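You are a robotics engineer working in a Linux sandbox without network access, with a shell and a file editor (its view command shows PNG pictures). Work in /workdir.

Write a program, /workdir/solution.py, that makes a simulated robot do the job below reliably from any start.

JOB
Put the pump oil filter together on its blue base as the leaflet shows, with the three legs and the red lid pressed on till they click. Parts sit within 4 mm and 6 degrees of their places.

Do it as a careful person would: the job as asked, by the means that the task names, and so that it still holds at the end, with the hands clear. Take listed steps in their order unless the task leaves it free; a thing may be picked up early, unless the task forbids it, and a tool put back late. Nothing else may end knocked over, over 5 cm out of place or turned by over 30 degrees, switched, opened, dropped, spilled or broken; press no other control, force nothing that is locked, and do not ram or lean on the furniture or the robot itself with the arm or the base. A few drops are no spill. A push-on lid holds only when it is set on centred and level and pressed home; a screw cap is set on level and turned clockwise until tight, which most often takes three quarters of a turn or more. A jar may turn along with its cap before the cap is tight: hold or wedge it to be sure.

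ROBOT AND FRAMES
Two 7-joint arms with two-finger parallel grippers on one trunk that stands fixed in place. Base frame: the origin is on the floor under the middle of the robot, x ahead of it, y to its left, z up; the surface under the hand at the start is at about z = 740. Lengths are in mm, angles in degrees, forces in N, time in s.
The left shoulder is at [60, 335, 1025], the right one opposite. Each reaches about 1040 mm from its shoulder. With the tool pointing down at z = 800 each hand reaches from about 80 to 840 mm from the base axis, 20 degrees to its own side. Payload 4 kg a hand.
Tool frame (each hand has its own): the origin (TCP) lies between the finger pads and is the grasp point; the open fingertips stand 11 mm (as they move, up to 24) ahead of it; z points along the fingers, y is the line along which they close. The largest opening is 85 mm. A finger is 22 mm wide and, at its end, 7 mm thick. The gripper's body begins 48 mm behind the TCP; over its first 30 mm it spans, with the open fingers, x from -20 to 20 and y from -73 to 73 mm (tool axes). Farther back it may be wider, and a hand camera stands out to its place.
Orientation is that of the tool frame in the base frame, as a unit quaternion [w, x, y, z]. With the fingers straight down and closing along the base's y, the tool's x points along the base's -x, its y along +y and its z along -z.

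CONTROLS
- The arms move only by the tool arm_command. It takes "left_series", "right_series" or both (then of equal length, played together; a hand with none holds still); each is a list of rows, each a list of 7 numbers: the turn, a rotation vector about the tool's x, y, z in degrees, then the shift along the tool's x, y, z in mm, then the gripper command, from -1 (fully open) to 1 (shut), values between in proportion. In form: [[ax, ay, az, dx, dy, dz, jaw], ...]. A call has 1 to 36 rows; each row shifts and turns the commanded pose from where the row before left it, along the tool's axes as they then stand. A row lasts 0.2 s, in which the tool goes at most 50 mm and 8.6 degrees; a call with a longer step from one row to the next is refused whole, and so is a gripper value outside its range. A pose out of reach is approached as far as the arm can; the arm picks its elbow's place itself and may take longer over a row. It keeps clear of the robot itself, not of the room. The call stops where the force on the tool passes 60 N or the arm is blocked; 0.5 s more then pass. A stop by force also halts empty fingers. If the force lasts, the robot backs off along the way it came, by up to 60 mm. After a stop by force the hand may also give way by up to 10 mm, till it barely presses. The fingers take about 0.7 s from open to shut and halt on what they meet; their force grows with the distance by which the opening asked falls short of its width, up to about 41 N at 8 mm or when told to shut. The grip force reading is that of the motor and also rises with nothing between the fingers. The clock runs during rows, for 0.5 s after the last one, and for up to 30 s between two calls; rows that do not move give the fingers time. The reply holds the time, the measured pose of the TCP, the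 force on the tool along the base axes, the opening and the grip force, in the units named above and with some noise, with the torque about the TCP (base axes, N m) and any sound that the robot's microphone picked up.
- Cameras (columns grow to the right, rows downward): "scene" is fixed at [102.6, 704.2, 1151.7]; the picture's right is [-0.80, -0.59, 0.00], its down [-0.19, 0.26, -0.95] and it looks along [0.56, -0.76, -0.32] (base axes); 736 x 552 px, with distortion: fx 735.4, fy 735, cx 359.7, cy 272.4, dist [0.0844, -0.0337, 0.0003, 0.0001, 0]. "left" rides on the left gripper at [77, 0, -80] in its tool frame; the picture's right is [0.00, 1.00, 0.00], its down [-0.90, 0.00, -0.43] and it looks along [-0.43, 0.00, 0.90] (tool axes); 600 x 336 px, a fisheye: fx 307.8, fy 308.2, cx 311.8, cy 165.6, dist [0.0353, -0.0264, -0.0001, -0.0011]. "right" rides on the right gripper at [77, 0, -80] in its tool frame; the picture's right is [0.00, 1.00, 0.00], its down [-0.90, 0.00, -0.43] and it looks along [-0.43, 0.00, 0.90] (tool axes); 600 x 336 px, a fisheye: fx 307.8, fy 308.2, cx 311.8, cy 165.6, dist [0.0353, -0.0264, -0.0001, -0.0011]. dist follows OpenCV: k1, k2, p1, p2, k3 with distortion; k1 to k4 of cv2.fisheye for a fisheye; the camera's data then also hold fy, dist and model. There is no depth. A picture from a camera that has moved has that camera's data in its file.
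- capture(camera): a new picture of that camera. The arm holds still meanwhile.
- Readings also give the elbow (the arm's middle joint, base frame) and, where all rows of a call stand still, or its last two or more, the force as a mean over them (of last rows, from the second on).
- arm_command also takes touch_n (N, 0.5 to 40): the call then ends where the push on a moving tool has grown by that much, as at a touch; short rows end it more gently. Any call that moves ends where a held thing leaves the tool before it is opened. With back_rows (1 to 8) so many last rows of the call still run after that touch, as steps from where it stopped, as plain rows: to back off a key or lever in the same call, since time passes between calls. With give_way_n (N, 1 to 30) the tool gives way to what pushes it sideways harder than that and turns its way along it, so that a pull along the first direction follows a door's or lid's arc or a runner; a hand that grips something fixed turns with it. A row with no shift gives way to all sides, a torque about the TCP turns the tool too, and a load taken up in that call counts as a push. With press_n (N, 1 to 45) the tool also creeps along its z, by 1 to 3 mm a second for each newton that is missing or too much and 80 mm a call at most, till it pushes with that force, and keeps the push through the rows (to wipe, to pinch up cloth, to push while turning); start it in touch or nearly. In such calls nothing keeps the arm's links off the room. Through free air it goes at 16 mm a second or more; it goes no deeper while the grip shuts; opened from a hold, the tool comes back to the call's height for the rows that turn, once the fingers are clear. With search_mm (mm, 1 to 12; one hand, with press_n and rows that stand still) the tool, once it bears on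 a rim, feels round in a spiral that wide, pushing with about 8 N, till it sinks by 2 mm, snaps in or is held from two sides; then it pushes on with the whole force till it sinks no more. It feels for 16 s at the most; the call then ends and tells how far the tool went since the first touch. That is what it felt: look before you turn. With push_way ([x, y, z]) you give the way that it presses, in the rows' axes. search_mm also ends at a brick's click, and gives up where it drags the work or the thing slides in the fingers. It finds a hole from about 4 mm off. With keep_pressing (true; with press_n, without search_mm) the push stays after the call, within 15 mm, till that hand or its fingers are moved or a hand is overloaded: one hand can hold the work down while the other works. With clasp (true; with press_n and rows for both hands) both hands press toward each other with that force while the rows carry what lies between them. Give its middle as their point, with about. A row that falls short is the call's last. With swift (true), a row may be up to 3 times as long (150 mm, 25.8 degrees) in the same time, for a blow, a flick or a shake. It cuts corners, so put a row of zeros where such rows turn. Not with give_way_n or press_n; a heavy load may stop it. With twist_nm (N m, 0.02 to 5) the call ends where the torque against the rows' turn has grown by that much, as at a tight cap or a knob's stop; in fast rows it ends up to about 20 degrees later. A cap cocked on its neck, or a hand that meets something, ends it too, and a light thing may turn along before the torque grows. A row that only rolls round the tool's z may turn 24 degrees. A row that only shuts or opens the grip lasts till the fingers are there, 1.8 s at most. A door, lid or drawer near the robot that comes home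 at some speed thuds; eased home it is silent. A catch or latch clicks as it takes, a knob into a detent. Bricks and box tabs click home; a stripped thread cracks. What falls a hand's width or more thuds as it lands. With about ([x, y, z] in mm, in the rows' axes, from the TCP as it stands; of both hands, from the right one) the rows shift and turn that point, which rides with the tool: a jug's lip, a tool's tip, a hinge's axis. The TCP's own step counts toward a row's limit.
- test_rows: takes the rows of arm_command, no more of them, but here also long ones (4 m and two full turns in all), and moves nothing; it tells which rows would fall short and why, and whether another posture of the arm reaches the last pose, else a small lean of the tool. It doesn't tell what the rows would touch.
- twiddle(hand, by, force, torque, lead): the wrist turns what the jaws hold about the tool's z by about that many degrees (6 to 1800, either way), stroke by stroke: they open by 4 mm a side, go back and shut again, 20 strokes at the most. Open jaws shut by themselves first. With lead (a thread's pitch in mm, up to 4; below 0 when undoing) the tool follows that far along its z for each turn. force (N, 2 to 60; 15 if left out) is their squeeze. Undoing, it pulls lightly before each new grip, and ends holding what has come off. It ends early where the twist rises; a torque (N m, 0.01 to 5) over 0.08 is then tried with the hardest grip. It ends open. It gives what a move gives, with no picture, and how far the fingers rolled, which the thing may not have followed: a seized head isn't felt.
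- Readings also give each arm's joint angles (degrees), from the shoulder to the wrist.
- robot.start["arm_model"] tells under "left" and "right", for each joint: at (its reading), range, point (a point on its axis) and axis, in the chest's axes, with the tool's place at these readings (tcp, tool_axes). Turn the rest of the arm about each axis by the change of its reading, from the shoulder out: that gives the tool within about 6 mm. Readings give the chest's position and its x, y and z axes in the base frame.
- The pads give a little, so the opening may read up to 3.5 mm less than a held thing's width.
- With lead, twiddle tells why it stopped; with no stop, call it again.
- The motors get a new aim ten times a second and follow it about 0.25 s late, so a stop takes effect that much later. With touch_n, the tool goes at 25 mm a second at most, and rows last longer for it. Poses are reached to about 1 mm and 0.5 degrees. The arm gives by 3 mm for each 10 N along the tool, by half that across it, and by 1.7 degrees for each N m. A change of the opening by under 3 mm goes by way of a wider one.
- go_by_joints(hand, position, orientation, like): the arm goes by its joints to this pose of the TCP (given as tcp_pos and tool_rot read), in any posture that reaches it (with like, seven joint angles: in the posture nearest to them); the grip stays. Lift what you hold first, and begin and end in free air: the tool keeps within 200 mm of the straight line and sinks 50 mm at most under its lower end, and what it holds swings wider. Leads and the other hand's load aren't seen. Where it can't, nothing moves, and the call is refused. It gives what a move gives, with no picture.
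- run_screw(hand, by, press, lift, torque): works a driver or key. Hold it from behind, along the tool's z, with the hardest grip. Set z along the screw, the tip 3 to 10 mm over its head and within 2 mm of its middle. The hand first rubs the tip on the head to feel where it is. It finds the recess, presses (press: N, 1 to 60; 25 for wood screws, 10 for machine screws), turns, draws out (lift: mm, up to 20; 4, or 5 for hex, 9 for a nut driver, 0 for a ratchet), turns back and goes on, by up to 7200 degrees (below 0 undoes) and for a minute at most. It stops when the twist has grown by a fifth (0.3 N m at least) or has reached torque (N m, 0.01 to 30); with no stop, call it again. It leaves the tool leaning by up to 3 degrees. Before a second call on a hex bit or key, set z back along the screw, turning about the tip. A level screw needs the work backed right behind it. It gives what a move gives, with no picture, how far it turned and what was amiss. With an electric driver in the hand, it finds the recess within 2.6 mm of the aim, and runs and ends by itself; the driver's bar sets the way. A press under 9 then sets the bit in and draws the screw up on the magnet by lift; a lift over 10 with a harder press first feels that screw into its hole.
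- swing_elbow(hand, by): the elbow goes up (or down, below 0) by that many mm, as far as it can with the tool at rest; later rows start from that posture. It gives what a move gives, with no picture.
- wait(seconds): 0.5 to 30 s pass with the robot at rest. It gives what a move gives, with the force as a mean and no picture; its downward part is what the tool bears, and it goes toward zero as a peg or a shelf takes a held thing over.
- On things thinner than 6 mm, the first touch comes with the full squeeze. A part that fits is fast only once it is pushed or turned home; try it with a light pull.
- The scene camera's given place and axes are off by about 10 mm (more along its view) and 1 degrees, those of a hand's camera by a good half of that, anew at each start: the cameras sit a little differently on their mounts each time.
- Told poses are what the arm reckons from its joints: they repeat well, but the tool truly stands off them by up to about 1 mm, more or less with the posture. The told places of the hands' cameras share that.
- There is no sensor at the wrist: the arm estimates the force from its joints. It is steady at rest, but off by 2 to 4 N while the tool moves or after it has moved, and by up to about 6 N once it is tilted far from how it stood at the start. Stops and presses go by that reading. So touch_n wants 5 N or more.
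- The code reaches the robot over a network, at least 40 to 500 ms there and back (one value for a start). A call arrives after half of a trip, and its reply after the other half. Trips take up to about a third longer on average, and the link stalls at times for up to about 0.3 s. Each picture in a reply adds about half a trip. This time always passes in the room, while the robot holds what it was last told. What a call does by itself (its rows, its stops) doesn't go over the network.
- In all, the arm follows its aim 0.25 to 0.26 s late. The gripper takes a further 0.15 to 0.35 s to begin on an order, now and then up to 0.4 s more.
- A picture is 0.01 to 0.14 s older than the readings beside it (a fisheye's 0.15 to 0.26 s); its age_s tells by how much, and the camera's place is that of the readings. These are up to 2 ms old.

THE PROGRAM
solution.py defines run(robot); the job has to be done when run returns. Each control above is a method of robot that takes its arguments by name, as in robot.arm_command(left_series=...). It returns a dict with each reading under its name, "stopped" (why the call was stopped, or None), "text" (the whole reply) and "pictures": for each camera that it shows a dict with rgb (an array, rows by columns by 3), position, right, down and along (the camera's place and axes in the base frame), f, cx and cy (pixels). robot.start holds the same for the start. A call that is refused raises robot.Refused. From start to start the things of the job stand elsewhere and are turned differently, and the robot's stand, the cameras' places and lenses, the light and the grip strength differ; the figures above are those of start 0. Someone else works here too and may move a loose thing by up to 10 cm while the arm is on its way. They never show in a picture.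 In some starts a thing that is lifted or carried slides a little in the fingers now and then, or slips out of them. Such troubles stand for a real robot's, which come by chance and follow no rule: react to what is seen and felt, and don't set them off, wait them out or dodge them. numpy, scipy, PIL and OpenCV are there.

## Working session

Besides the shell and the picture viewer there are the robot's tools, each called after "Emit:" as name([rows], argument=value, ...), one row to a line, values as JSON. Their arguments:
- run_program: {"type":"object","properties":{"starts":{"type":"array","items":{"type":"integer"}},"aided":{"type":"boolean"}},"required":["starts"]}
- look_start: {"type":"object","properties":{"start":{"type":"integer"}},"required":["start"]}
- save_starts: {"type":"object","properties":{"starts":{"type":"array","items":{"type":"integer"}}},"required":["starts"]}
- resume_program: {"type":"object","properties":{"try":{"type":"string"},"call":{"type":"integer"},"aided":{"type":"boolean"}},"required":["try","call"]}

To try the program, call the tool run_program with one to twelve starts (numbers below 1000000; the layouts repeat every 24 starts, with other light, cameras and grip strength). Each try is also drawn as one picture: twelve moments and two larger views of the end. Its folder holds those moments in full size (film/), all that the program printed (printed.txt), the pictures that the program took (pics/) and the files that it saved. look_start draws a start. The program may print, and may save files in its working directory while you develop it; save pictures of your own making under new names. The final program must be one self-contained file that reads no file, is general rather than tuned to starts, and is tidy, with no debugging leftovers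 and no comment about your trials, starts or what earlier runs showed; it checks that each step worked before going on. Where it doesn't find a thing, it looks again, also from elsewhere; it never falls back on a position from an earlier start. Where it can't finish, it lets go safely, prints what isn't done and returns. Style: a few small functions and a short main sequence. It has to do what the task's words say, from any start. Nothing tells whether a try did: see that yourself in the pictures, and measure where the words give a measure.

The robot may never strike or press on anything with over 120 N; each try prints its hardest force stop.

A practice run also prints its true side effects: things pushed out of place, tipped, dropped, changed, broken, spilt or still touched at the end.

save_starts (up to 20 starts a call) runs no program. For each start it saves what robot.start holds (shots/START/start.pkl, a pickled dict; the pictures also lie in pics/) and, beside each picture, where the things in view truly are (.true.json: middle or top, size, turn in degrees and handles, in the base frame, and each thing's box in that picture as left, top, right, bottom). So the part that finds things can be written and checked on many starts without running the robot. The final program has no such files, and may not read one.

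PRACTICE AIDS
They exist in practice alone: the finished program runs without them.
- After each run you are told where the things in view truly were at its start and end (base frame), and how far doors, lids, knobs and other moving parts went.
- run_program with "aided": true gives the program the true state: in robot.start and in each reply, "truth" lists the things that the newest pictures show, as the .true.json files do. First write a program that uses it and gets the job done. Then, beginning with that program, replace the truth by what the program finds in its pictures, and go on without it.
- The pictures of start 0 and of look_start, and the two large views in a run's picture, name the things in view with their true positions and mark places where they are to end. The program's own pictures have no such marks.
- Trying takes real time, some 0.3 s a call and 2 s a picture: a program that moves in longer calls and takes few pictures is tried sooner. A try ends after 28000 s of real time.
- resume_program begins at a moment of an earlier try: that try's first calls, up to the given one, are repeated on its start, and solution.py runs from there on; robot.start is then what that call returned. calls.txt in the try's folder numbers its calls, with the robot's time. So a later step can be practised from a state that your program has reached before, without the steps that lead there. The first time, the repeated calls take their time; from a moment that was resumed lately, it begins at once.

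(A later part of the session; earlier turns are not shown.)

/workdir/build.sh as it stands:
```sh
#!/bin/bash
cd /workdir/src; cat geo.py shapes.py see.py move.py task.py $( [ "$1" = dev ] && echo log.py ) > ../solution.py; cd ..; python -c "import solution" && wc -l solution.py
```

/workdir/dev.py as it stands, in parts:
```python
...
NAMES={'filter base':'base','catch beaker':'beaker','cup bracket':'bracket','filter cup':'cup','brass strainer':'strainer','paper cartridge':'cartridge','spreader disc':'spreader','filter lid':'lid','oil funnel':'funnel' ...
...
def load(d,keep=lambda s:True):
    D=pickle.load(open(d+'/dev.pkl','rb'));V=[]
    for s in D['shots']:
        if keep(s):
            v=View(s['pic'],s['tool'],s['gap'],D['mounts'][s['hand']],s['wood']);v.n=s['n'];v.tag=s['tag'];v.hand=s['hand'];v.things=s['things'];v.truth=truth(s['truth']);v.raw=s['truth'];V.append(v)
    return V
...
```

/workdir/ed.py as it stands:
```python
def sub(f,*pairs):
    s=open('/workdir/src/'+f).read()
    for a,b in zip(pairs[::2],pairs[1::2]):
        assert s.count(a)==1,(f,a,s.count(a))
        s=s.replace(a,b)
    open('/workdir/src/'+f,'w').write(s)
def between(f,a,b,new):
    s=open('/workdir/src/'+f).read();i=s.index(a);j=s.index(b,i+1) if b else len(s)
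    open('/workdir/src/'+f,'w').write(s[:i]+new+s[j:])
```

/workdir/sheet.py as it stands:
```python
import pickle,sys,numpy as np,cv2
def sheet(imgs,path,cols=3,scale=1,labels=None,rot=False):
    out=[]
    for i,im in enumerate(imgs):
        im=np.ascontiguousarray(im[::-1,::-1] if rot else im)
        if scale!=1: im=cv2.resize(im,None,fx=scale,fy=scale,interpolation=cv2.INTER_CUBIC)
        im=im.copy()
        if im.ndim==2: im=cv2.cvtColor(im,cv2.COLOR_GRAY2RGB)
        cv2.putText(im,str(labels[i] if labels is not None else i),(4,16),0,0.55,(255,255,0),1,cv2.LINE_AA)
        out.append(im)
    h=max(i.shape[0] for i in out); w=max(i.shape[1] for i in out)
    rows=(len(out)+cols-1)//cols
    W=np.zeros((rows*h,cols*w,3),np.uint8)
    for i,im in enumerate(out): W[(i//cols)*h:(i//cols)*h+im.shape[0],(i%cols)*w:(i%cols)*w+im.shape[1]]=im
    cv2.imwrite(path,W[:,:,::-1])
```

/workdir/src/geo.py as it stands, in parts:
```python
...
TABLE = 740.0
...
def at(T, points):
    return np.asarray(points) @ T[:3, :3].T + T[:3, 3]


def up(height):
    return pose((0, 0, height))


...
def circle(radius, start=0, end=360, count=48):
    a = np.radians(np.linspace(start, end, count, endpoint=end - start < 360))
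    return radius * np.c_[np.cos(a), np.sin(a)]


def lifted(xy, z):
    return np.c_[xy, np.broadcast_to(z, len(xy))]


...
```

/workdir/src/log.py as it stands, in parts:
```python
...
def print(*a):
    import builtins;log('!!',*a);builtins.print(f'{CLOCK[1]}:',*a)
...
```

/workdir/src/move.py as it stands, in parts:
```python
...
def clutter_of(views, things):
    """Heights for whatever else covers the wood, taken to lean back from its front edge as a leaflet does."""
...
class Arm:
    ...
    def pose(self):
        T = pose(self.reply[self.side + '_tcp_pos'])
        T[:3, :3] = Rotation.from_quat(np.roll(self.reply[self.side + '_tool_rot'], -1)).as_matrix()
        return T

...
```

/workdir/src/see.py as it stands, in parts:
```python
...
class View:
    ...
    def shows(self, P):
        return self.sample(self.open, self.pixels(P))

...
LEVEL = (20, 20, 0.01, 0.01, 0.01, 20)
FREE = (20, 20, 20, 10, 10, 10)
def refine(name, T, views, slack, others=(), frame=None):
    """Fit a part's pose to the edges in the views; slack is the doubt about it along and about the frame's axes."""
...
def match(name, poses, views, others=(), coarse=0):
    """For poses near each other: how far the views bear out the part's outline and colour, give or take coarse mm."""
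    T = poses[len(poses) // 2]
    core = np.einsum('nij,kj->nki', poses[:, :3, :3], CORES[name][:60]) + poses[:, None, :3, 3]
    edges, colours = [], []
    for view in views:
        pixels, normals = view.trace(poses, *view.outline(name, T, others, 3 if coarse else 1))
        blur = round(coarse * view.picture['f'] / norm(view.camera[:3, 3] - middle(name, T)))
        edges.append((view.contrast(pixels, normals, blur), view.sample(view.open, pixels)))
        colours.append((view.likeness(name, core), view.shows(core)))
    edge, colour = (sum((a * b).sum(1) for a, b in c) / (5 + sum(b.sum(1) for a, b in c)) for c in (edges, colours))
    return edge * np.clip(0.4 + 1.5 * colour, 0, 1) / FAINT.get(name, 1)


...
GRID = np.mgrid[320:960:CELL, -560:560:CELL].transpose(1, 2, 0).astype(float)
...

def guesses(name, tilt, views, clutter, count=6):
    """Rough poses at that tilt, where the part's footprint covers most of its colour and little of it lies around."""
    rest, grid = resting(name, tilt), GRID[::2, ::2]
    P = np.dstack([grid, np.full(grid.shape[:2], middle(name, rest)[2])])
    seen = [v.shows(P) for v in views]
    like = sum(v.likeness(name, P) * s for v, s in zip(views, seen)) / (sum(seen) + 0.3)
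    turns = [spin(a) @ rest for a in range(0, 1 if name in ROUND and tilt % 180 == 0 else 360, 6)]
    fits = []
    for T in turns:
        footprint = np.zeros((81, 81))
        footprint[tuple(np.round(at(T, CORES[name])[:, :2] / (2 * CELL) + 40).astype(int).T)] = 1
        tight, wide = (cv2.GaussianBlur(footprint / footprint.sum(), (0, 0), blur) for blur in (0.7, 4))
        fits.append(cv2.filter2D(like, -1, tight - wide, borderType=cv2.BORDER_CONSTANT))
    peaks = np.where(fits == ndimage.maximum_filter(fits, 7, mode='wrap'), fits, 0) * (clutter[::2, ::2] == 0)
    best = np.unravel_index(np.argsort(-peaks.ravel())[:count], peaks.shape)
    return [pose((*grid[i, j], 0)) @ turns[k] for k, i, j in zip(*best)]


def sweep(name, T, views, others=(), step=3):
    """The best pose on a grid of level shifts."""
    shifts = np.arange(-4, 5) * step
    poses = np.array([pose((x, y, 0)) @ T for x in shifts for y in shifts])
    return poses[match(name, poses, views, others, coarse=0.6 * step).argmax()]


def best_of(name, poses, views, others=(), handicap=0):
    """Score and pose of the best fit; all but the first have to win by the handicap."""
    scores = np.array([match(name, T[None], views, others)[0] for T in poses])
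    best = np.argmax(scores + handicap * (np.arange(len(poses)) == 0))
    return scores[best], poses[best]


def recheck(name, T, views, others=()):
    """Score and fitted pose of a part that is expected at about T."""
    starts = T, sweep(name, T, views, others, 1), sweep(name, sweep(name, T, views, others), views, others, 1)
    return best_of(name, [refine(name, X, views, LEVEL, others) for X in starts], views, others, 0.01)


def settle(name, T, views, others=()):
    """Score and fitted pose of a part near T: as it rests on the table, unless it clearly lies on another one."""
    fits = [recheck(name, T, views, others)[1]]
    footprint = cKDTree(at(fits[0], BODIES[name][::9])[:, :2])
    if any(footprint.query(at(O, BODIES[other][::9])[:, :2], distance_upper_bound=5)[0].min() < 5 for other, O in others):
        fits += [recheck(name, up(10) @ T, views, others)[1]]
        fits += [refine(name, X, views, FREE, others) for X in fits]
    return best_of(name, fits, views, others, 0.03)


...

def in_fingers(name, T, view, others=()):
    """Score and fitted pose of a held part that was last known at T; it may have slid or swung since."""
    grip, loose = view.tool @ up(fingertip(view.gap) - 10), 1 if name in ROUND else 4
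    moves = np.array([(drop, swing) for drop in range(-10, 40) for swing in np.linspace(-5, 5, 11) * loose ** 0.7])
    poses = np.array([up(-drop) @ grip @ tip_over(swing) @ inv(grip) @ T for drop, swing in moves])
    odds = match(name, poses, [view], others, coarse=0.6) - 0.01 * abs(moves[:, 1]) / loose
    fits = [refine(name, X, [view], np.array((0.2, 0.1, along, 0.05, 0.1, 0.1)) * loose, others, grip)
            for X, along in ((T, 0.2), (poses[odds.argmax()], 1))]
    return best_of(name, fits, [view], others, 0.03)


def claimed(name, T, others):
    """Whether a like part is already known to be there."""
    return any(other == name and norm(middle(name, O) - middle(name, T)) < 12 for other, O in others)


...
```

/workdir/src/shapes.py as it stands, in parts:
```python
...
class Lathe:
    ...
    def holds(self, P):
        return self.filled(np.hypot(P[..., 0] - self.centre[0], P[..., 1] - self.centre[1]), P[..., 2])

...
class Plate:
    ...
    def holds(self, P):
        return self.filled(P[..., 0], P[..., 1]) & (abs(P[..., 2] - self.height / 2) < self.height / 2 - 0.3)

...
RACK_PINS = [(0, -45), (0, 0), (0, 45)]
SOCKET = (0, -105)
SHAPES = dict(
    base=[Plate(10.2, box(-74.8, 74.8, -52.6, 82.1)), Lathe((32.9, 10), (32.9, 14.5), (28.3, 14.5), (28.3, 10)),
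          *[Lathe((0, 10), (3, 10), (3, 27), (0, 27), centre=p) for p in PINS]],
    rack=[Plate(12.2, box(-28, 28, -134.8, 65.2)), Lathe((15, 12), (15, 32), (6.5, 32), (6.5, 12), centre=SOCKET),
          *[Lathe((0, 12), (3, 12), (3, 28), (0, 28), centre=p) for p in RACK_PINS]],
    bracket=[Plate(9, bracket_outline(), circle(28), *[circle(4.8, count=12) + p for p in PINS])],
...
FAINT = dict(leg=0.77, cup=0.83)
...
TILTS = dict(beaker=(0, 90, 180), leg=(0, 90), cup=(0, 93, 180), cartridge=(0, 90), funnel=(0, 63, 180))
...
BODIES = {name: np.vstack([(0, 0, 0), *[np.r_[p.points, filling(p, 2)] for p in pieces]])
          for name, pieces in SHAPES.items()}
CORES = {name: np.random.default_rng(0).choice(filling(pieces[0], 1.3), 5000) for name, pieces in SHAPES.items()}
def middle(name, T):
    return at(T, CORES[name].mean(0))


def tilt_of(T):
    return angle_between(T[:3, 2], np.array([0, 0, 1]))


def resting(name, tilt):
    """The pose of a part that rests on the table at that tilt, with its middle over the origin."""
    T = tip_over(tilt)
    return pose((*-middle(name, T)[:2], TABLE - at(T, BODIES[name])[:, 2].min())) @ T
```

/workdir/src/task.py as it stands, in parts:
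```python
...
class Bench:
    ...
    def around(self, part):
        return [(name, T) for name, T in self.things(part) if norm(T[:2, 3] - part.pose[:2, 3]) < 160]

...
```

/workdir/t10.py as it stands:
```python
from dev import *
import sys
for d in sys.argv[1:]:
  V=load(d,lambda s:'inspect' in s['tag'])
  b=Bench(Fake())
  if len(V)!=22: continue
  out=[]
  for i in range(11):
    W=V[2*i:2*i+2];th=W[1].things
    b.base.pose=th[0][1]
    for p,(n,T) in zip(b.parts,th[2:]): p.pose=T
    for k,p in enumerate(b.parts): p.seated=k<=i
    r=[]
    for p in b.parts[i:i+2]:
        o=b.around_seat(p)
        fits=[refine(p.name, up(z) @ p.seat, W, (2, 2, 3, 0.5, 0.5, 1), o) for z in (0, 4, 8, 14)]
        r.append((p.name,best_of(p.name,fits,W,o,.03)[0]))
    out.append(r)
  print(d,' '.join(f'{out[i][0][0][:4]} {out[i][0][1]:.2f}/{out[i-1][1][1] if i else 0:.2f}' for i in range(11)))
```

View /workdir/tmp/a.png

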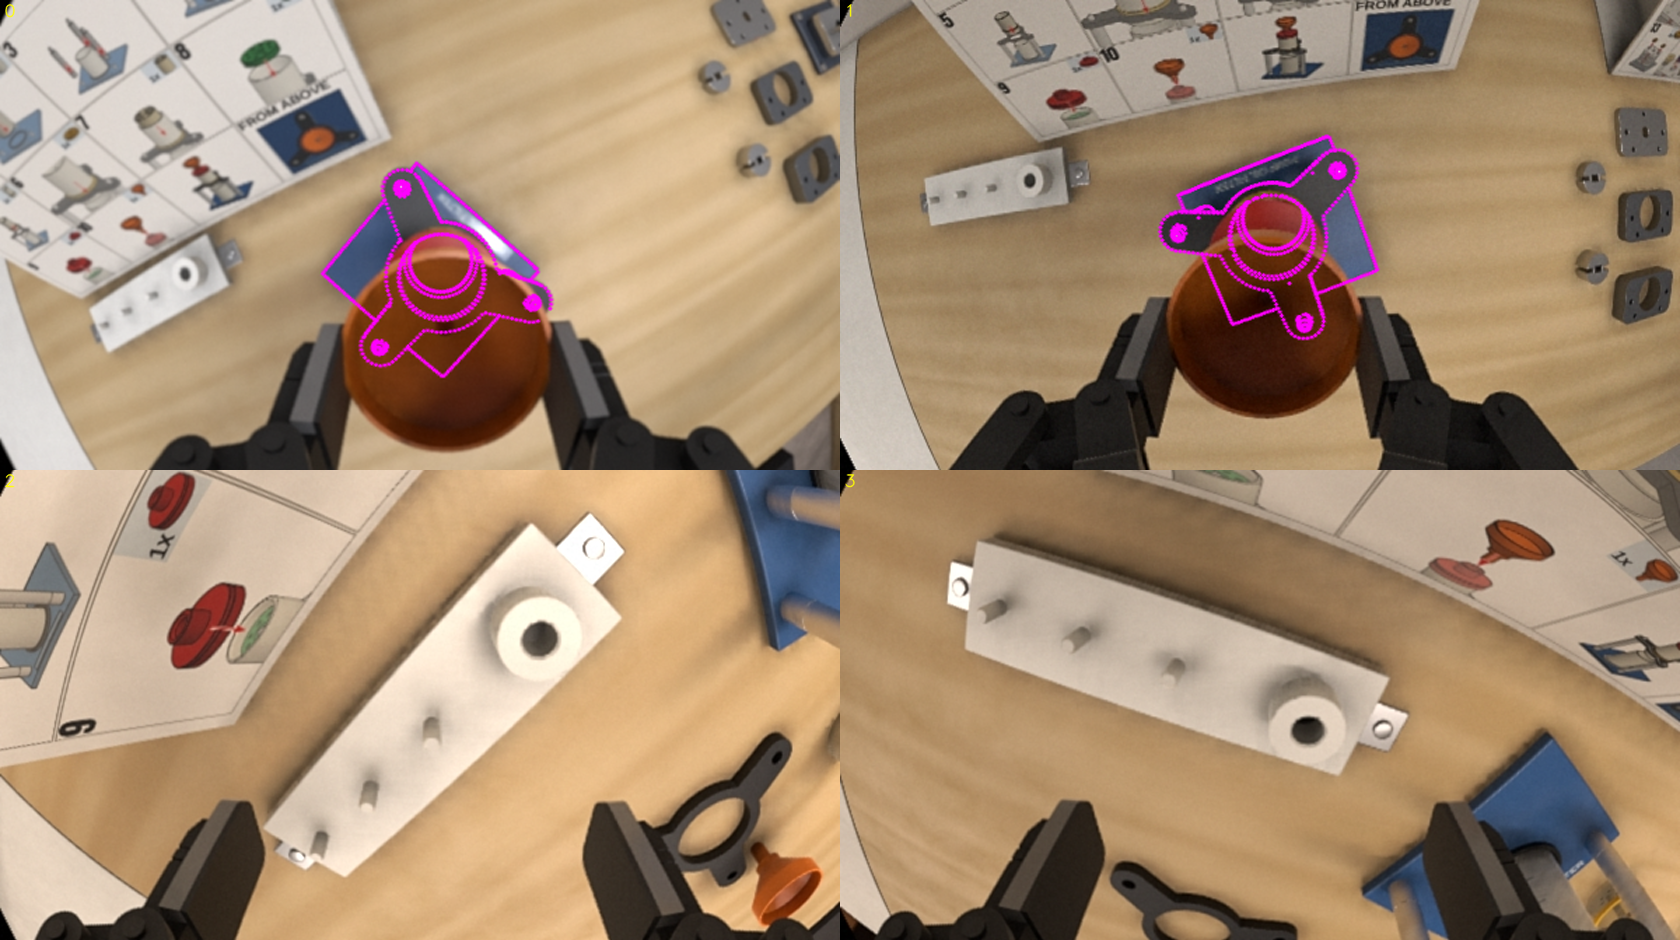

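```bash
cd /workdir && ./L 013_start7 56 246 | grep  "leg" | grep -v "settle\|rack@" | cut -c1-130; ./L 013_start6 86 90 a;  cat > t9.py <<'E'
from dev import *
V=load('runs/013_start6',lambda s:88<=s['n']<=104)
V=[V[0],V[2],V[5]]
W=load('runs/013_start7',lambda s:186<=s['n']<=203);W=[W[0],W[1],W[2]]
sheet([v.picture['rgb'] for v in V+W],'tmp/a.png',3,1.1,[v.n for v in V+W])
E
OMP_NUM_THREADS=1 python t9.py
```

```text
60 !! the leg slipped out
74 recheck 0.29 leg@[735.1 238.6 752. ] t0.0 ERR[ 4.1 -46.4 -0. ] t0 moved [ 5.2 -1.5 0. ]
74 detect 1.10 leg@[521.8 187.8 748. ] t90.0 ERR[-2.3 2.9 3. ] t90
96 CLOSER leg@[580.5 291.7 748. ] t90.0 ERR[0.4 2.8 3. ] t90
96 == PLAN leg left grasp [-17.8 0. 88.2] lean 42 head -120 to [600. 294. 740.] t0
98 recheck 0.64 leg@[585.3 288.8 748. ] t90.0 ERR[4.6 0.2 3. ] t90 moved [ 4.8 -2.9 -0. ]
101 recheck 0.62 leg@[576.2 303.2 748. ] t90.0 ERR[-4.7 14.8 3. ] t90 moved [-9.1 14.4 -0. ]
103 !! the leg is not where it was
117 recheck 1.07 leg@[581.2 291.4 748. ] t90.0 ERR[1. 2.5 3. ] t90 moved [ 5. -11.8 0. ]
123 CLOSER leg@[580.7 291.5 748. ] t90.0 ERR[0.4 2.7 3. ] t90
123 == PLAN leg left grasp [-17.8 0. 96.2] lean 42 head -120 to [600. 294. 740.] t0
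125 recheck 0.62 leg@[579.7 293.3 748. ] t90.0 ERR[0.3 4. 3. ] t90 moved [-1. 1.8 -0. ]
128 recheck 0.46 leg@[584.7 289.6 748. ] t90.0 ERR[4.2 1. 3. ] t90 moved [ 5. -3.7 0. ]
130 !! the leg is not where it was
144 recheck 1.08 leg@[581.4 291.6 748. ] t90.0 ERR[1. 2.8 3. ] t90 moved [-3.3 1.9 0. ]
150 CLOSER leg@[581. 291.4 748. ] t90.0 ERR[0.6 2.7 3. ] t90
150 == PLAN leg left grasp [17.8 0. 88.2] lean 42 head 60 to [600. 294. 740.] t0
152 recheck 1.02 leg@[581.6 290.3 748. ] t90.0 ERR[1.4 1.4 3. ] t90 moved [ 0.6 -1.1 0. ]
155 recheck 0.92 leg@[582.8 290.1 748. ] t90.0 ERR[1.9 1.7 3. ] t90 moved [ 1.3 -0.2 0. ]
159 in_fingers 0.78 leg@[599.4 294.4 762.1] t0.2 ERR[0.5 0.2 0.1] t1 moved [ 0.1 -0. -0. ]
163 == PLAN leg left grasp [-6.6 0. 98.1] lean 16 head -0 seat
165 recheck 0.72 leg@[598.1 293.1 740.3] t0.1 ERR[-0.8 -0.8 0.3] t0 moved [-1.6 -0.5 0. ]
172 in_fingers 0.68 leg@[477.7 43.5 792.6] t0.4 ERR[-1.1 -0.1 0.6] t0 moved [ 0.1 0. -0. ]
179 INSPECT True True True leg@[479.3 43.3 751.1] t0.3 ERR[ 0. -0.9 0.1] t0 off [-0. -0.2 0.1]
179 == PLAN leg left grasp [-3.3 0. 89.3] lean 8 head 24 seat
181 recheck 0.97 leg@[730.6 284.6 752. ] t0.0 ERR[-0.4 -0.4 0. ] t0 moved [ 0.1 -1. 0. ]
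189 !! the leg slipped out
203 recheck 0.27 leg@[733.4 285.4 752. ] t0.0 ERR[ 2.4 -44.6 0. ] t0 moved [2.5 1.3 0. ]
203 detect 0.79 leg@[775.1 513.3 748. ] t90.0 ERR[105.1 183.1 -12. ] t0
209 CLOSER leg@[761. 521.7 748. ] t90.0 ERR[ 91. 191.6 -12. ] t0
209 == PLAN leg left grasp [-20.8 0. 61.5] lean 30 head -0 to [572.8 246.8 748. ] t90
211 recheck 0.54 leg@[760. 522. 748.] t90.0 ERR[ 90. 191.5 -12. ] t0 moved [-0.9 0.3 0. ]
214 recheck 0.58 leg@[773.2 522.1 748. ] t90.0 ERR[103.2 190.6 -12. ] t0 moved [13.2 0.1 0. ]
216 !! the leg is not where it was
230 recheck 0.76 leg@[777.6 513.2 748. ] t90.0 ERR[107.6 183.1 -12. ] t0 moved [ 4.4 -8.9 -0. ]
236 CLOSER leg@[761.8 521.9 748. ] t90.0 ERR[ 91.8 191.8 -12. ] t0
236 == PLAN leg left grasp [-22.3 0. 81.2] lean 22 head -0 to [572.8 246.8 748. ] t90
238 recheck 0.55 leg@[763.8 521.3 748. ] t90.0 ERR[ 93.8 190.4 -12. ] t0 moved [ 2. -0.6 -0. ]
241 recheck 0.51 leg@[764.1 521.1 748. ] t90.0 ERR[ 94.1 190.7 -12. ] t0 moved [ 0.3 -0.2 0. ]
244 !! the fingers missed the leg
86 l take.grip 1 [726.9 280.1 841.3] F [-1.6 -0.4 -0.1] gap 16.0 q [ 4 54 -2 60 2 59 -4] 
87 l bring.travel 36 [620.5 -4. 935. ] F [-1.2 0.2 0.6] gap 0.0 q [ 33 47 0 55 4 71 -29] STOP stopped in row 28 (left hand): the held thing left the tool; the comma 
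89 l shift.grip 1 [620.9 -3.3 935. ] F [-1.4 -0.7 0.4] gap 28.0 q [ 33 47 0 55 4 71 -29] 
90 l shift.rise 6 [ 620.6 -4. 1004.5] F [-1.3 -0.6 -0.5] gap 28.0 q [ 33 46 0 46 4 82 -28] 
90 !! the leg slipped out
```

View /workdir/tmp/a.png

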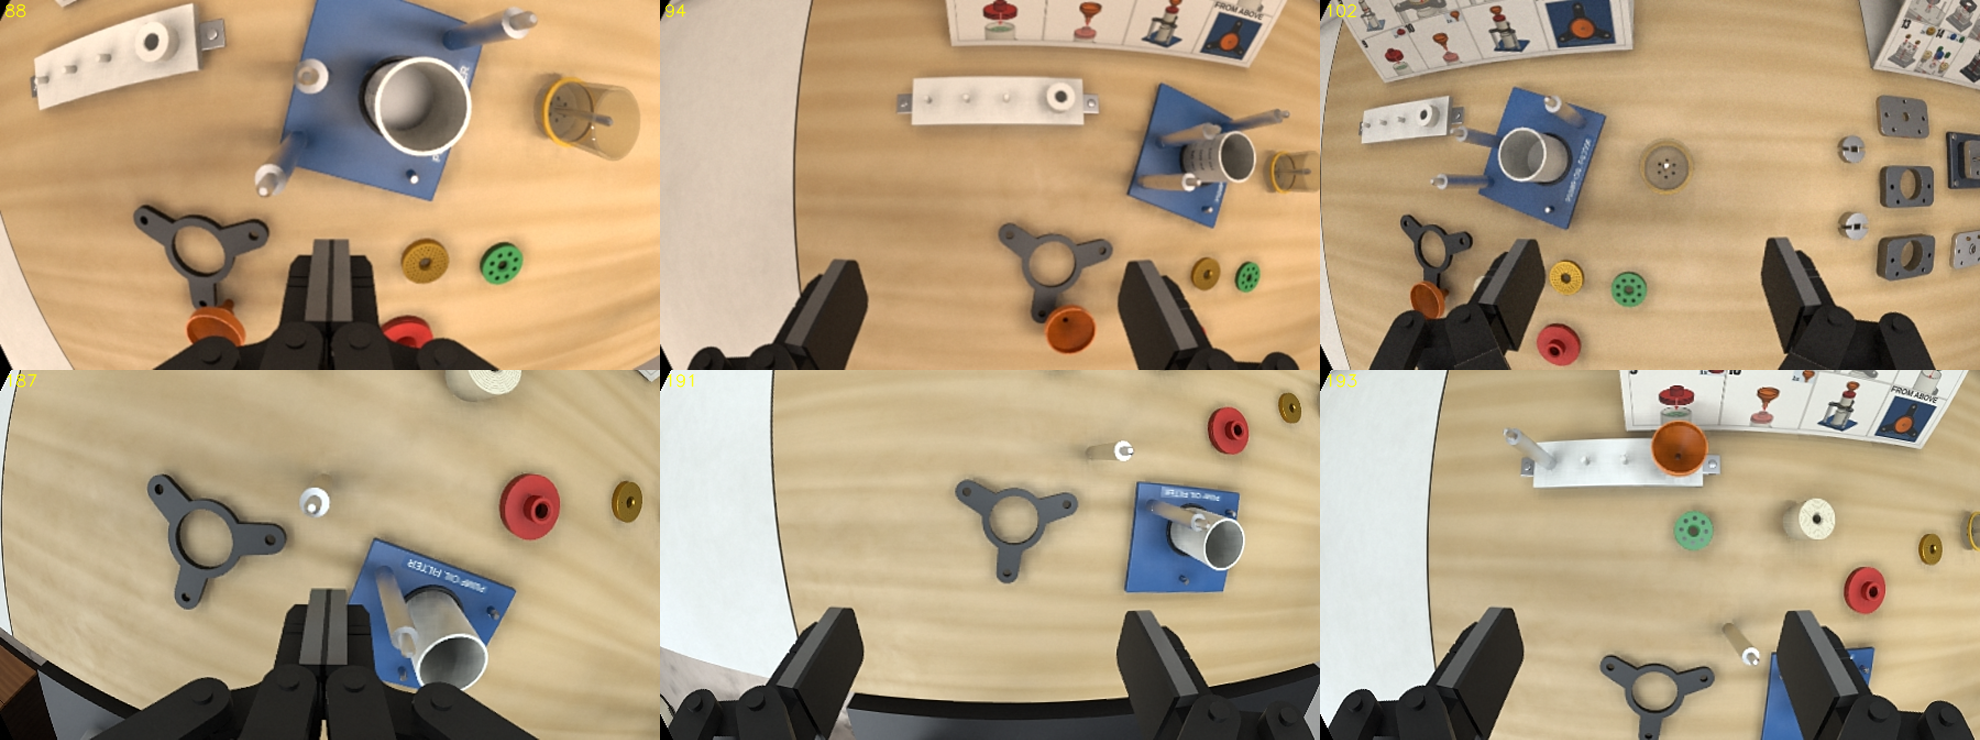

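```bash
cd /workdir && export OMP_NUM_THREADS=1; python t10.py runs/013_start3 runs/013_start14 runs/013_start10; ./L 013_start10 150 215 | grep "funnel" | cut -c1-130; ./L 013_start0 200 326 | grep "lid" | cut -c1-130;  ./L 013_start8 150 200 | grep "strainer" | cut -c1-130; ./L 013_start14 33 60 | grep beaker;  ./L 013_start14 60 260 | grep funnel
```

```text
runs/013_start3 beak 0.90/0.00 leg 0.79/0.03 leg 1.02/0.05 leg 0.94/0.05 brac 0.86/0.09 cup 0.82/0.13 stra 0.76/0.19 cart 0.80/0.25 spre 0.86/0.57 lid 0.86/0.12 funn 0.91/0.07
runs/013_start14 beak 0.92/0.00 leg 0.96/0.11 leg 0.71/0.10 leg 0.87/0.03 brac 0.85/0.11 cup 0.86/0.15 stra 0.80/0.21 cart 0.79/0.34 spre 0.88/0.70 lid 0.88/0.16 funn 0.92/0.09
runs/013_start10 beak 0.90/0.00 leg 0.96/0.05 leg 1.01/0.10 leg 0.87/0.24 brac 0.84/0.10 cup 0.87/0.16 stra 0.75/0.25 cart 0.78/0.28 spre 0.89/0.74 lid 0.87/0.13 funn 0.86/0.06
157 settle 0.57 funnel@[588.5 215.3 758.2] t59.6 ERR[10.6 5.7 38.2] t52
157 settle 0.32 funnel@[635.9 277. 751. ] t62.7 ERR[ 7.7 12.1 30.9] t52
157 CLOSER funnel@[588.5 215.3 758.2] t59.6 ERR[10.6 5.7 38.2] t52
157 == PLAN funnel left grasp [-8. 0. 62.5] lean 36 head 51 to [730.4 179.9 752.7] t0
159 recheck 0.61 funnel@[592.3 224.1 758.2] t59.6 ERR[14.5 14.5 38.2] t52 moved [ 3.9 8.8 -0. ]
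161 !! the funnel is not where it was
175 recheck 0.48 funnel@[585.5 215.9 758.2] t59.6 ERR[ 8.3 5.8 38.2] t52 moved [-6.8 -8.2 -0. ]
175 detect 0.51 funnel@[587.1 218.6 744.4] t63.0 ERR[ 8.4 10.1 24. ] t52
181 settle 0.48 funnel@[586.8 215.2 744.4] t63.0 ERR[ 8.5 6.5 24. ] t52
181 settle 0.33 funnel@[633.5 283.9 744.4] t63.0 ERR[ 6.3 18.5 24. ] t52
181 CLOSER funnel@[586.8 215.2 744.4] t63.0 ERR[ 8.5 6.5 24. ] t52
181 == PLAN funnel left grasp [-10.5 0. 62.6] lean 31 head 54 to [730.6 179.6 752.7] t0
183 recheck 0.56 funnel@[579.6 203.1 744.4] t63.0 ERR[ 1.4 -5.8 24. ] t52 moved [ -7.3 -12.1 0. ]
185 !! the funnel is not where it was
199 recheck 0.52 funnel@[587.4 218.8 744.4] t63.0 ERR[ 9.1 10. 24. ] t52 moved [ 7.8 15.7 -0. ]
199 detect 0.51 funnel@[587.5 218.6 744.4] t63.0 ERR[ 8.8 10. 24. ] t52
205 settle 0.53 funnel@[588.2 216.9 752.5] t63.4 ERR[10.2 8.1 31.7] t52
205 settle 0.34 funnel@[633.7 283.8 744.4] t63.0 ERR[ 6.2 18.4 24. ] t52
205 CLOSER funnel@[588.2 216.9 752.5] t63.4 ERR[10.2 8.1 31.7] t52
205 == PLAN funnel left grasp [-8. 0. 62.5] lean 39 head 53 to [730.6 179.7 752.7] t0
207 recheck 0.74 funnel@[587.5 213.6 752.5] t63.4 ERR[ 9.5 4.8 31.7] t52 moved [-0.7 -3.3 -0. ]
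210 recheck 0.73 funnel@[585.2 212.7 752.5] t63.4 ERR[ 7.5 3.7 31.7] t52 moved [-2.3 -1. 0. ]
214 in_fingers 0.60 funnel@[730.1 179.2 796.5] t0.3 ERR[-2.7 -5.7 4.5] t12 moved [-0.2 -0.2 0. ]
201 recheck 0.87 lid@[ 532. -243.8 740. ] t0.0 ERR[-2. 0.1 0. ] t0 moved [-0.5 -0. 0. ]
206 !! the lid slipped out
222 recheck 0.21 lid@[ 548.3 -226.5 740. ] t0.0 ERR[ -9.7 -18.5 0. ] t0 moved [16.3 17.4 -0. ]
222 detect 0.80 lid@[ 557. -208. 740.] t0.0 ERR[-1. -0. 0.] t0
222 == PLAN lid right grasp [-2.6 0. 22.3] lean 8 head 87 seat
230 in_fingers 0.71 lid@[627.7 -33.3 956. ] t0.6 ERR[-0.3 -0.4 -0.3] t1 moved [ 0.4 -0.1 0.1]
238 INSPECT True True True lid@[628.4 -32.5 920.1] t0.4 ERR[ 0.5 0.5 -0.1] t0 off [ 1.5 0. -1.8]
152 recheck 0.80 strainer@[512. -74.9 740. ] t0.0 ERR[-2. -0.9 0. ] t0 moved [-0.6 -0.2 -0. ]
157 !! the strainer slipped out
173 recheck 0.81 strainer@[531.6 -66.2 740. ] t0.0 ERR[-0.4 -0.2 0. ] t0 moved [19.6 8.7 0. ]
173 == PLAN strainer left grasp [-3.1 0. 26.3] lean 8 head -47 seat
180 recheck 0.85 strainer@[530.2 -65.2 740. ] t0.0 ERR[-1.8 0.8 0. ] t0 moved [-1. 0.4 0. ]
184 in_fingers 0.82 strainer@[668.3 3.4 954.6] t0.3 ERR[-1.7 1.4 0.5] t0 moved [-0.1 -0. 0. ]
191 INSPECT True True False strainer@[666.7 3. 848.9] t0.3 ERR[0.7 0. 1.8] t0 off [-1.4 0.2 0.6]
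36 recheck 0.07 beaker@[721.8 461.9 740. ] t0.0 ERR[ 47.8 -19.1 0. ] t0 moved [-17.7 16. 0. ]
38 !! the beaker is not where it was
52 recheck 0.11 beaker@[705.6 445.4 740. ] t0.0 ERR[ 31.6 -35.6 0. ] t0 moved [-16.1 -16.6 0. ]
52 settle 0.69 beaker@[674.5 481.6 740. ] t0.0 ERR[ 0.5 0.6 -0. ] t0
52 settle 0.36 beaker@[680. 526.3 767.7] t90.0 ERR[ 5. 6.1 -0. ] t0
52 settle 0.33 beaker@[671.9 449.1 767.7] t90.0 ERR[2.2 7. 0. ] t0
52 settle 0.54 beaker@[675.1 484.8 818.3] t180.0 ERR[ 1.1 3.8 -0. ] t0
52 settle 0.35 beaker@[ 730.4 -472.7 818.3] t180.0 ERR[ 56.4 -953.7 -0. ] t0
52 detect 0.69 beaker@[674.5 481.6 740. ] t0.0 ERR[ 0.5 0.6 -0. ] t0
52 == PLAN beaker left grasp [-2.8 0. 73.3] lean 8 head 12 seat
56 recheck 0.91 beaker@[672.7 480.9 740. ] t0.0 ERR[-1.3 -0.1 -0. ] t0 moved [-1.8 -0.7 0. ]
121 settle 0.69 funnel@[499.8 289. 744.4] t63.0 ERR[-8.2 9.1 26. ] t63
121 settle 0.25 funnel@[436.3 333.6 744.4] t63.0 ERR[-15.2 4.3 26. ] t63
121 CLOSER funnel@[499.8 289. 744.4] t63.0 ERR[-8.2 9.1 26. ] t63
121 == PLAN funnel left grasp [-10.5 0. 62.6] lean 31 head 142 to [731.5 180. 752.7] t0
123 recheck 0.89 funnel@[500.2 289.8 744.4] t63.0 ERR[-7.8 9.9 26. ] t63 moved [0.4 0.8 0. ]
126 recheck 0.81 funnel@[501.2 289. 744.4] t63.0 ERR[-6.9 9. 26. ] t63 moved [ 0.9 -0.8 0. ]
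129 in_fingers 0.79 funnel@[730.4 179. 815.3] t0.1 ERR[-0.7 -0.9 -0.7] t0 moved [-0.3 -0.5 0.3]
236 == PLAN funnel left grasp [-5.4 0. 62. ] lean 16 head -45 seat
238 recheck 0.89 funnel@[730. 180.4 753.6] t0.5 ERR[-0.4 0.2 0.6] t0 moved [-1.8 -0.5 -0. ]
244 in_fingers 0.84 funnel@[680. 44.9 974.2] t0.4 ERR[-1.4 0.9 1.1] t0 moved [0.2 0.1 0. ]
251 INSPECT True True False funnel@[679.4 45. 929.8] t0.4 ERR[ 0.1 -0.1 0.7] t0 off [-0.6 0.2 -0.4]
```

```bash
cd /workdir && cat > e.py <<'E'
from ed import *
sub('see.py',
"    return edge * np.clip(0.4 + 1.5 * colour, 0, 1) / FAINT.get(name, 1)",
"""    lone_band = name == 'leg' and abs(T[2, 2]) < 0.5
    return edge * np.clip(0.4 + 1.5 * colour, 0, 1) * (edge if lone_band else 1 / FAINT.get(name, 1))""")
between('see.py','def guesses(','    seen = [v.shows(P)','''def guesses(name, rest, views, clutter, count=6):
    """Rough poses like rest, where the part's footprint covers most of its colour and little of it lies around."""
    grid, tilt = GRID[::2, ::2], round(tilt_of(rest))
    plainest = at(rest, SHOULDER) if (name, tilt) == ('leg', 0) else middle(name, rest)
    P = np.dstack([grid, np.full(grid.shape[:2], plainest[2])])
''')
between('see.py','def settle(','def in_fingers','''def grope(name, T, views, others):
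    """The best fit near T at any height and slant."""
    scatter = np.random.default_rng(0).normal(size=(601, 6)) * (6, 6, 6, 10, 10, 10)
    scatter[300] = 0
    for spread in (1, 0.7, 0.4):
        centre = pose(middle(name, T))
        tries = np.array([centre @ pose(x[:3], x[3:]) @ inv(centre) @ T for x in spread * scatter])
        best = np.argsort(-match(name, tries, views, others, coarse=2.5 * spread))[:3]
        T = best_of(name, [T, *[refine(name, X, views, FREE, others) for X in tries[best]]], views, others)[1]
    return T


def settle(name, T, views, others=()):
    """Score and fitted pose of a part near T: as it rests on the table, unless it clearly lies on another one."""
    fit, T = recheck(name, T, views, others)
    footprint = cKDTree(at(T, BODIES[name][::9])[:, :2])
    if not any(footprint.query(at(O, BODIES[other][::9])[:, :2], distance_upper_bound=5)[0].min() < 5 for other, O in others):
        return fit, T
    fits = [T, recheck(name, up(10) @ T, views, others)[1]]
    fit, T = best_of(name, fits, views, others, 0.03)
    return best_of(name, [T, grope(name, T, views, others)], views, others, 0.05) if 0.3 < fit < 0.8 else (fit, T)


def detect(name, views, others=(), clutter=np.zeros(GRID.shape[:2])):
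    """Score and pose of the best fit of a part anywhere on the table."""
    found, rests = [(0, None)], [resting(name, tilt) for tilt in TILTS.get(name, (0,))]
    for rest in [up(11) @ rests[0]] * (name == 'leg') + rests:
        rough = []
        for T in guesses(name, rest, views, clutter):
            near = [v for v in views if v.shows(at(T, CORES[name][:60])).mean() > 0.3]
            if near and not claimed(name, T, others):
                T = refine(name, sweep(name, T, near), near, LEVEL)
                rough.append((best_of(name, [T], near)[0], T, near))
        for _, T, near in sorted(rough, key=lambda r: -r[0])[:2]:
            found.append(settle(name, T, near, [(n, O) for n, O in others if norm(O[:2, 3] - T[:2, 3]) < 160]))
        if max(f[0] for f in found) > 0.75 and name != 'leg':
            break
    return max((f for f in found if f[1] is None or not claimed(name, f[1], others)), key=lambda f: f[0])


''')
sub('shapes.py',"SOCKET = (0, -105)\n","SOCKET = (0, -105)\nSHOULDER = (0, 0, 105.8)\n")
E
python e.py; cat > t11.py <<'E'
from dev import *
def T_(d,a,b,name,drop):
    V=load('runs/'+d,lambda s:a<=s['n']<=b and 'overview' in s['tag'])
    V0=load('runs/'+d,lambda s:s['n']<=32 and 'overview' in s['tag'])
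    th=V[-1].things
    cl=clutter_of(V0,load('runs/'+d,lambda s:s['n']>32 and s['n']<60 and 'take' in s['tag'])[0].things)
    oth=[t for t in th if not(t[0]==name and drop(t[1]))]
    t=time.time();f,T=detect(name,V,oth,cl)
    print(d,name,f'{f:.2f}',middle(name,T),f'{tilt_of(T):.0f}',f'{time.time()-t:.0f}s',[(x['centre'],x['tilt']) for x in sum((v.raw for v in V[:3]),[]) if NAMES.get(x['name'])==name][-3:])
    f,T=detect(name,V,oth+[(name,T)],cl);print('   next',f'{f:.2f}',middle(name,T),f'{tilt_of(T):.0f}')
T_('013_start6',90,104,'leg',lambda T:T[1,3]>200)
T_('013_start7',189,203,'leg',lambda T:270<T[1,3]<300)
T_('013_start7',60,74,'leg',lambda T:T[1,3]<260)
T_('012_start0',59,73,'leg',lambda T:T[1,3]<200)
T_('013_start10',161,175,'funnel',lambda T:1)
T_('013_start15',0,32,'funnel',lambda T:1)
for a in (153,177,201):
  V=load('runs/013_start10',lambda s:a<=s['n']<=a+4);th=V[-1].things
  T=[t[1] for t in th if t[0]=='funnel'][0];o=[t for t in th if t[0]!='funnel' and norm(t[1][:2,3]-T[:2,3])<160]
  t=time.time();f,T=settle('funnel',T,V,o);print(len(V),f'{f:.2f}',T[:3,3],tilt_of(T),time.time()-t)
E
OMP_NUM_THREADS=1 python t11.py
```

```text
013_start6 leg 0.81 [635.85  25.97 805.49] 0 3s [([637.0, 26.0, 812.0], 0), ([685.0, 1.0, 812.0], 0), ([708.0, -100.0, 812.0], 0)]
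   next 0.48 [760.2  176.02 734.46] 92
013_start7 leg 0.61 [535.3  115.68 794.48] 0 1s [([731.0, 330.0, 813.0], 0), ([536.0, 116.0, 801.0], 0), ([479.0, 44.0, 812.0], 0)]
   next 0.42 [834.63 512.97 747.99] 90
013_start7 leg 0.71 [548.65 235.24 747.99] 90 4s [([731.0, 330.0, 813.0], 0), ([731.0, 285.0, 813.0], 0), ([552.0, 237.0, 748.0], 90)]
   next 0.42 [832.26 512.91 747.99] 90
012_start0 leg 0.69 [622.19 151.67 747.99] 90 5s [([731.0, 280.0, 813.0], 0), ([731.0, 235.0, 813.0], 0), ([627.0, 151.0, 748.0], 90)]
   next 0.60 [756.22 228.45 741.94] 87
013_start10 funnel 0.65 [604.87 240.47 763.21] 53 11s [([603.0, 237.0, 761.0], 52), ([603.0, 237.0, 761.0], 52), ([603.0, 237.0, 761.0], 52)]
   next 0.47 [606.08 262.43 729.12] 44Traceback (most recent call last):
  File "/workdir/t11.py", line 16, in <module>
    T_('013_start15',0,32,'funnel',lambda T:1)
    ~~^^^^^^^^^^^^^^^^^^^^^^^^^^^^^^^^^^^^^^^^
  File "/workdir/t11.py", line 6, in T_
    cl=clutter_of(V0,load('runs/'+d,lambda s:s['n']>32 and s['n']<60 and 'take' in s['tag'])[0].things)
                     ~~~~~~~~~~~~~~~~~~~~~~~~~~~~~~~~~~~~~~~~~~~~~~~~~~~~~~~~~~~~~~~~~~~~~~~^^^
IndexError: list index out of range
```

```bash
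cd /workdir && cat > e.py <<'E'
from ed import *
sub('shapes.py',"SHOULDER = (0, 0, 105.8)\n","",
"def tilt_of(T):",'''def swatch(name, T):
    """Points of a part that show its colour; a standing leg's flanks only mirror the table."""
    return lifted(circle(6), 105.8) if name == 'leg' and abs(T[2, 2]) > 0.5 else CORES[name][:60]


def has_room(name, T, others):
    """Whether a part could be there without reaching into the table or into another one."""
    P = at(T, CORES[name][:500])
    inside = [piece.holds(at(inv(O), P)) for other, O in others for piece in SHAPES[other]]
    return at(T, BODIES[name])[:, 2].min() > TABLE - 2.5 and np.sum(inside) < 10


def tilt_of(T):''')
sub('see.py',
"poses[:, :3, :3], CORES[name][:60])","poses[:, :3, :3], swatch(name, T))",
"    edge, colour = (sum((a * b).sum(1) for a, b in c) / (5 + sum(b.sum(1) for a, b in c)) for c in (edges, colours))",
"""    edge, colour = ((unseen + sum((a * b).sum(1) for a, b in c)) / (5 + sum(b.sum(1) for a, b in c))
                    for c, unseen in ((edges, 0), (colours, 2)))""",
"""    plainest = at(rest, SHOULDER) if (name, tilt) == ('leg', 0) else middle(name, rest)
    P = np.dstack([grid, np.full(grid.shape[:2], plainest[2])])""","""    P = np.dstack([grid, np.full(grid.shape[:2], at(rest, swatch(name, rest))[:, 2].mean())])""",
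"""        T = best_of(name, [T, *[refine(name, X, views, FREE, others) for X in tries[best]]], views, others)[1]
""","""        fits = [refine(name, X, views, FREE, others) for X in tries[best]]
        T = best_of(name, [T, *[X for X in fits if has_room(name, X, others)]], views, others)[1]
""",
"""        tries = np.array([centre @ pose(x[:3], x[3:]) @ inv(centre) @ T for x in spread * scatter])
""","""        tries = np.array([centre @ pose(x[:3], x[3:]) @ inv(centre) @ T for x in spread * scatter])
        tries[:, 2, 3] = np.maximum(tries[:, 2, 3], TABLE - (tries[:, 2, :3] @ BODIES[name][::9].T).min(1))
""")
E
python e.py; sed -i "s/^T_('013_start15.*$//" t11.py; OMP_NUM_THREADS=1 python t11.py; OMP_NUM_THREADS=1 python t10.py runs/013_start3 runs/013_start14
```

```text
013_start6 leg 0.84 [635.83  25.98 805.49] 0 3s [([637.0, 26.0, 812.0], 0), ([685.0, 1.0, 812.0], 0), ([708.0, -100.0, 812.0], 0)]
   next 0.37 [762.15 172.07 747.99] 90
013_start7 leg 0.87 [535.3  115.68 794.48] 0 1s [([731.0, 330.0, 813.0], 0), ([536.0, 116.0, 801.0], 0), ([479.0, 44.0, 812.0], 0)]
   next 0.44 [890.14 512.9  747.99] 90
013_start7 leg 0.71 [548.65 235.24 747.99] 90 3s [([731.0, 330.0, 813.0], 0), ([731.0, 285.0, 813.0], 0), ([552.0, 237.0, 748.0], 90)]
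   next 0.43 [832.26 512.91 747.99] 90
012_start0 leg 0.69 [622.19 151.67 747.99] 90 3s [([731.0, 280.0, 813.0], 0), ([731.0, 235.0, 813.0], 0), ([627.0, 151.0, 748.0], 90)]
   next 0.44 [645.98 -39.97 794.49] 0
013_start10 funnel 0.65 [604.95 240.51 763.14] 53 10s [([603.0, 237.0, 761.0], 52), ([603.0, 237.0, 761.0], 52), ([603.0, 237.0, 761.0], 52)]
   next 0.33 [524.46  92.54 762.66] 180
2 0.83 [587.42 219.67 746.22] 52.82081275146923 0.6225330829620361
2 0.85 [587.37 219.2  747.18] 53.58732034553465 0.7793781757354736
2 0.85 [587.65 219.54 746.37] 53.27102412439738 0.7912321090698242
runs/013_start3 beak 0.90/0.00 leg 0.89/0.04 leg 1.02/0.04 leg 0.94/0.04 brac 0.86/0.09 cup 0.82/0.14 stra 0.76/0.20 cart 0.80/0.27 spre 0.86/0.58 lid 0.86/0.12 funn 0.91/0.07
runs/013_start14 beak 0.92/0.00 leg 0.96/0.16 leg 0.97/0.21 leg 0.87/0.03 brac 0.85/0.11 cup 0.86/0.16 stra 0.80/0.22 cart 0.79/0.36 spre 0.88/0.72 lid 0.88/0.17 funn 0.92/0.09
```

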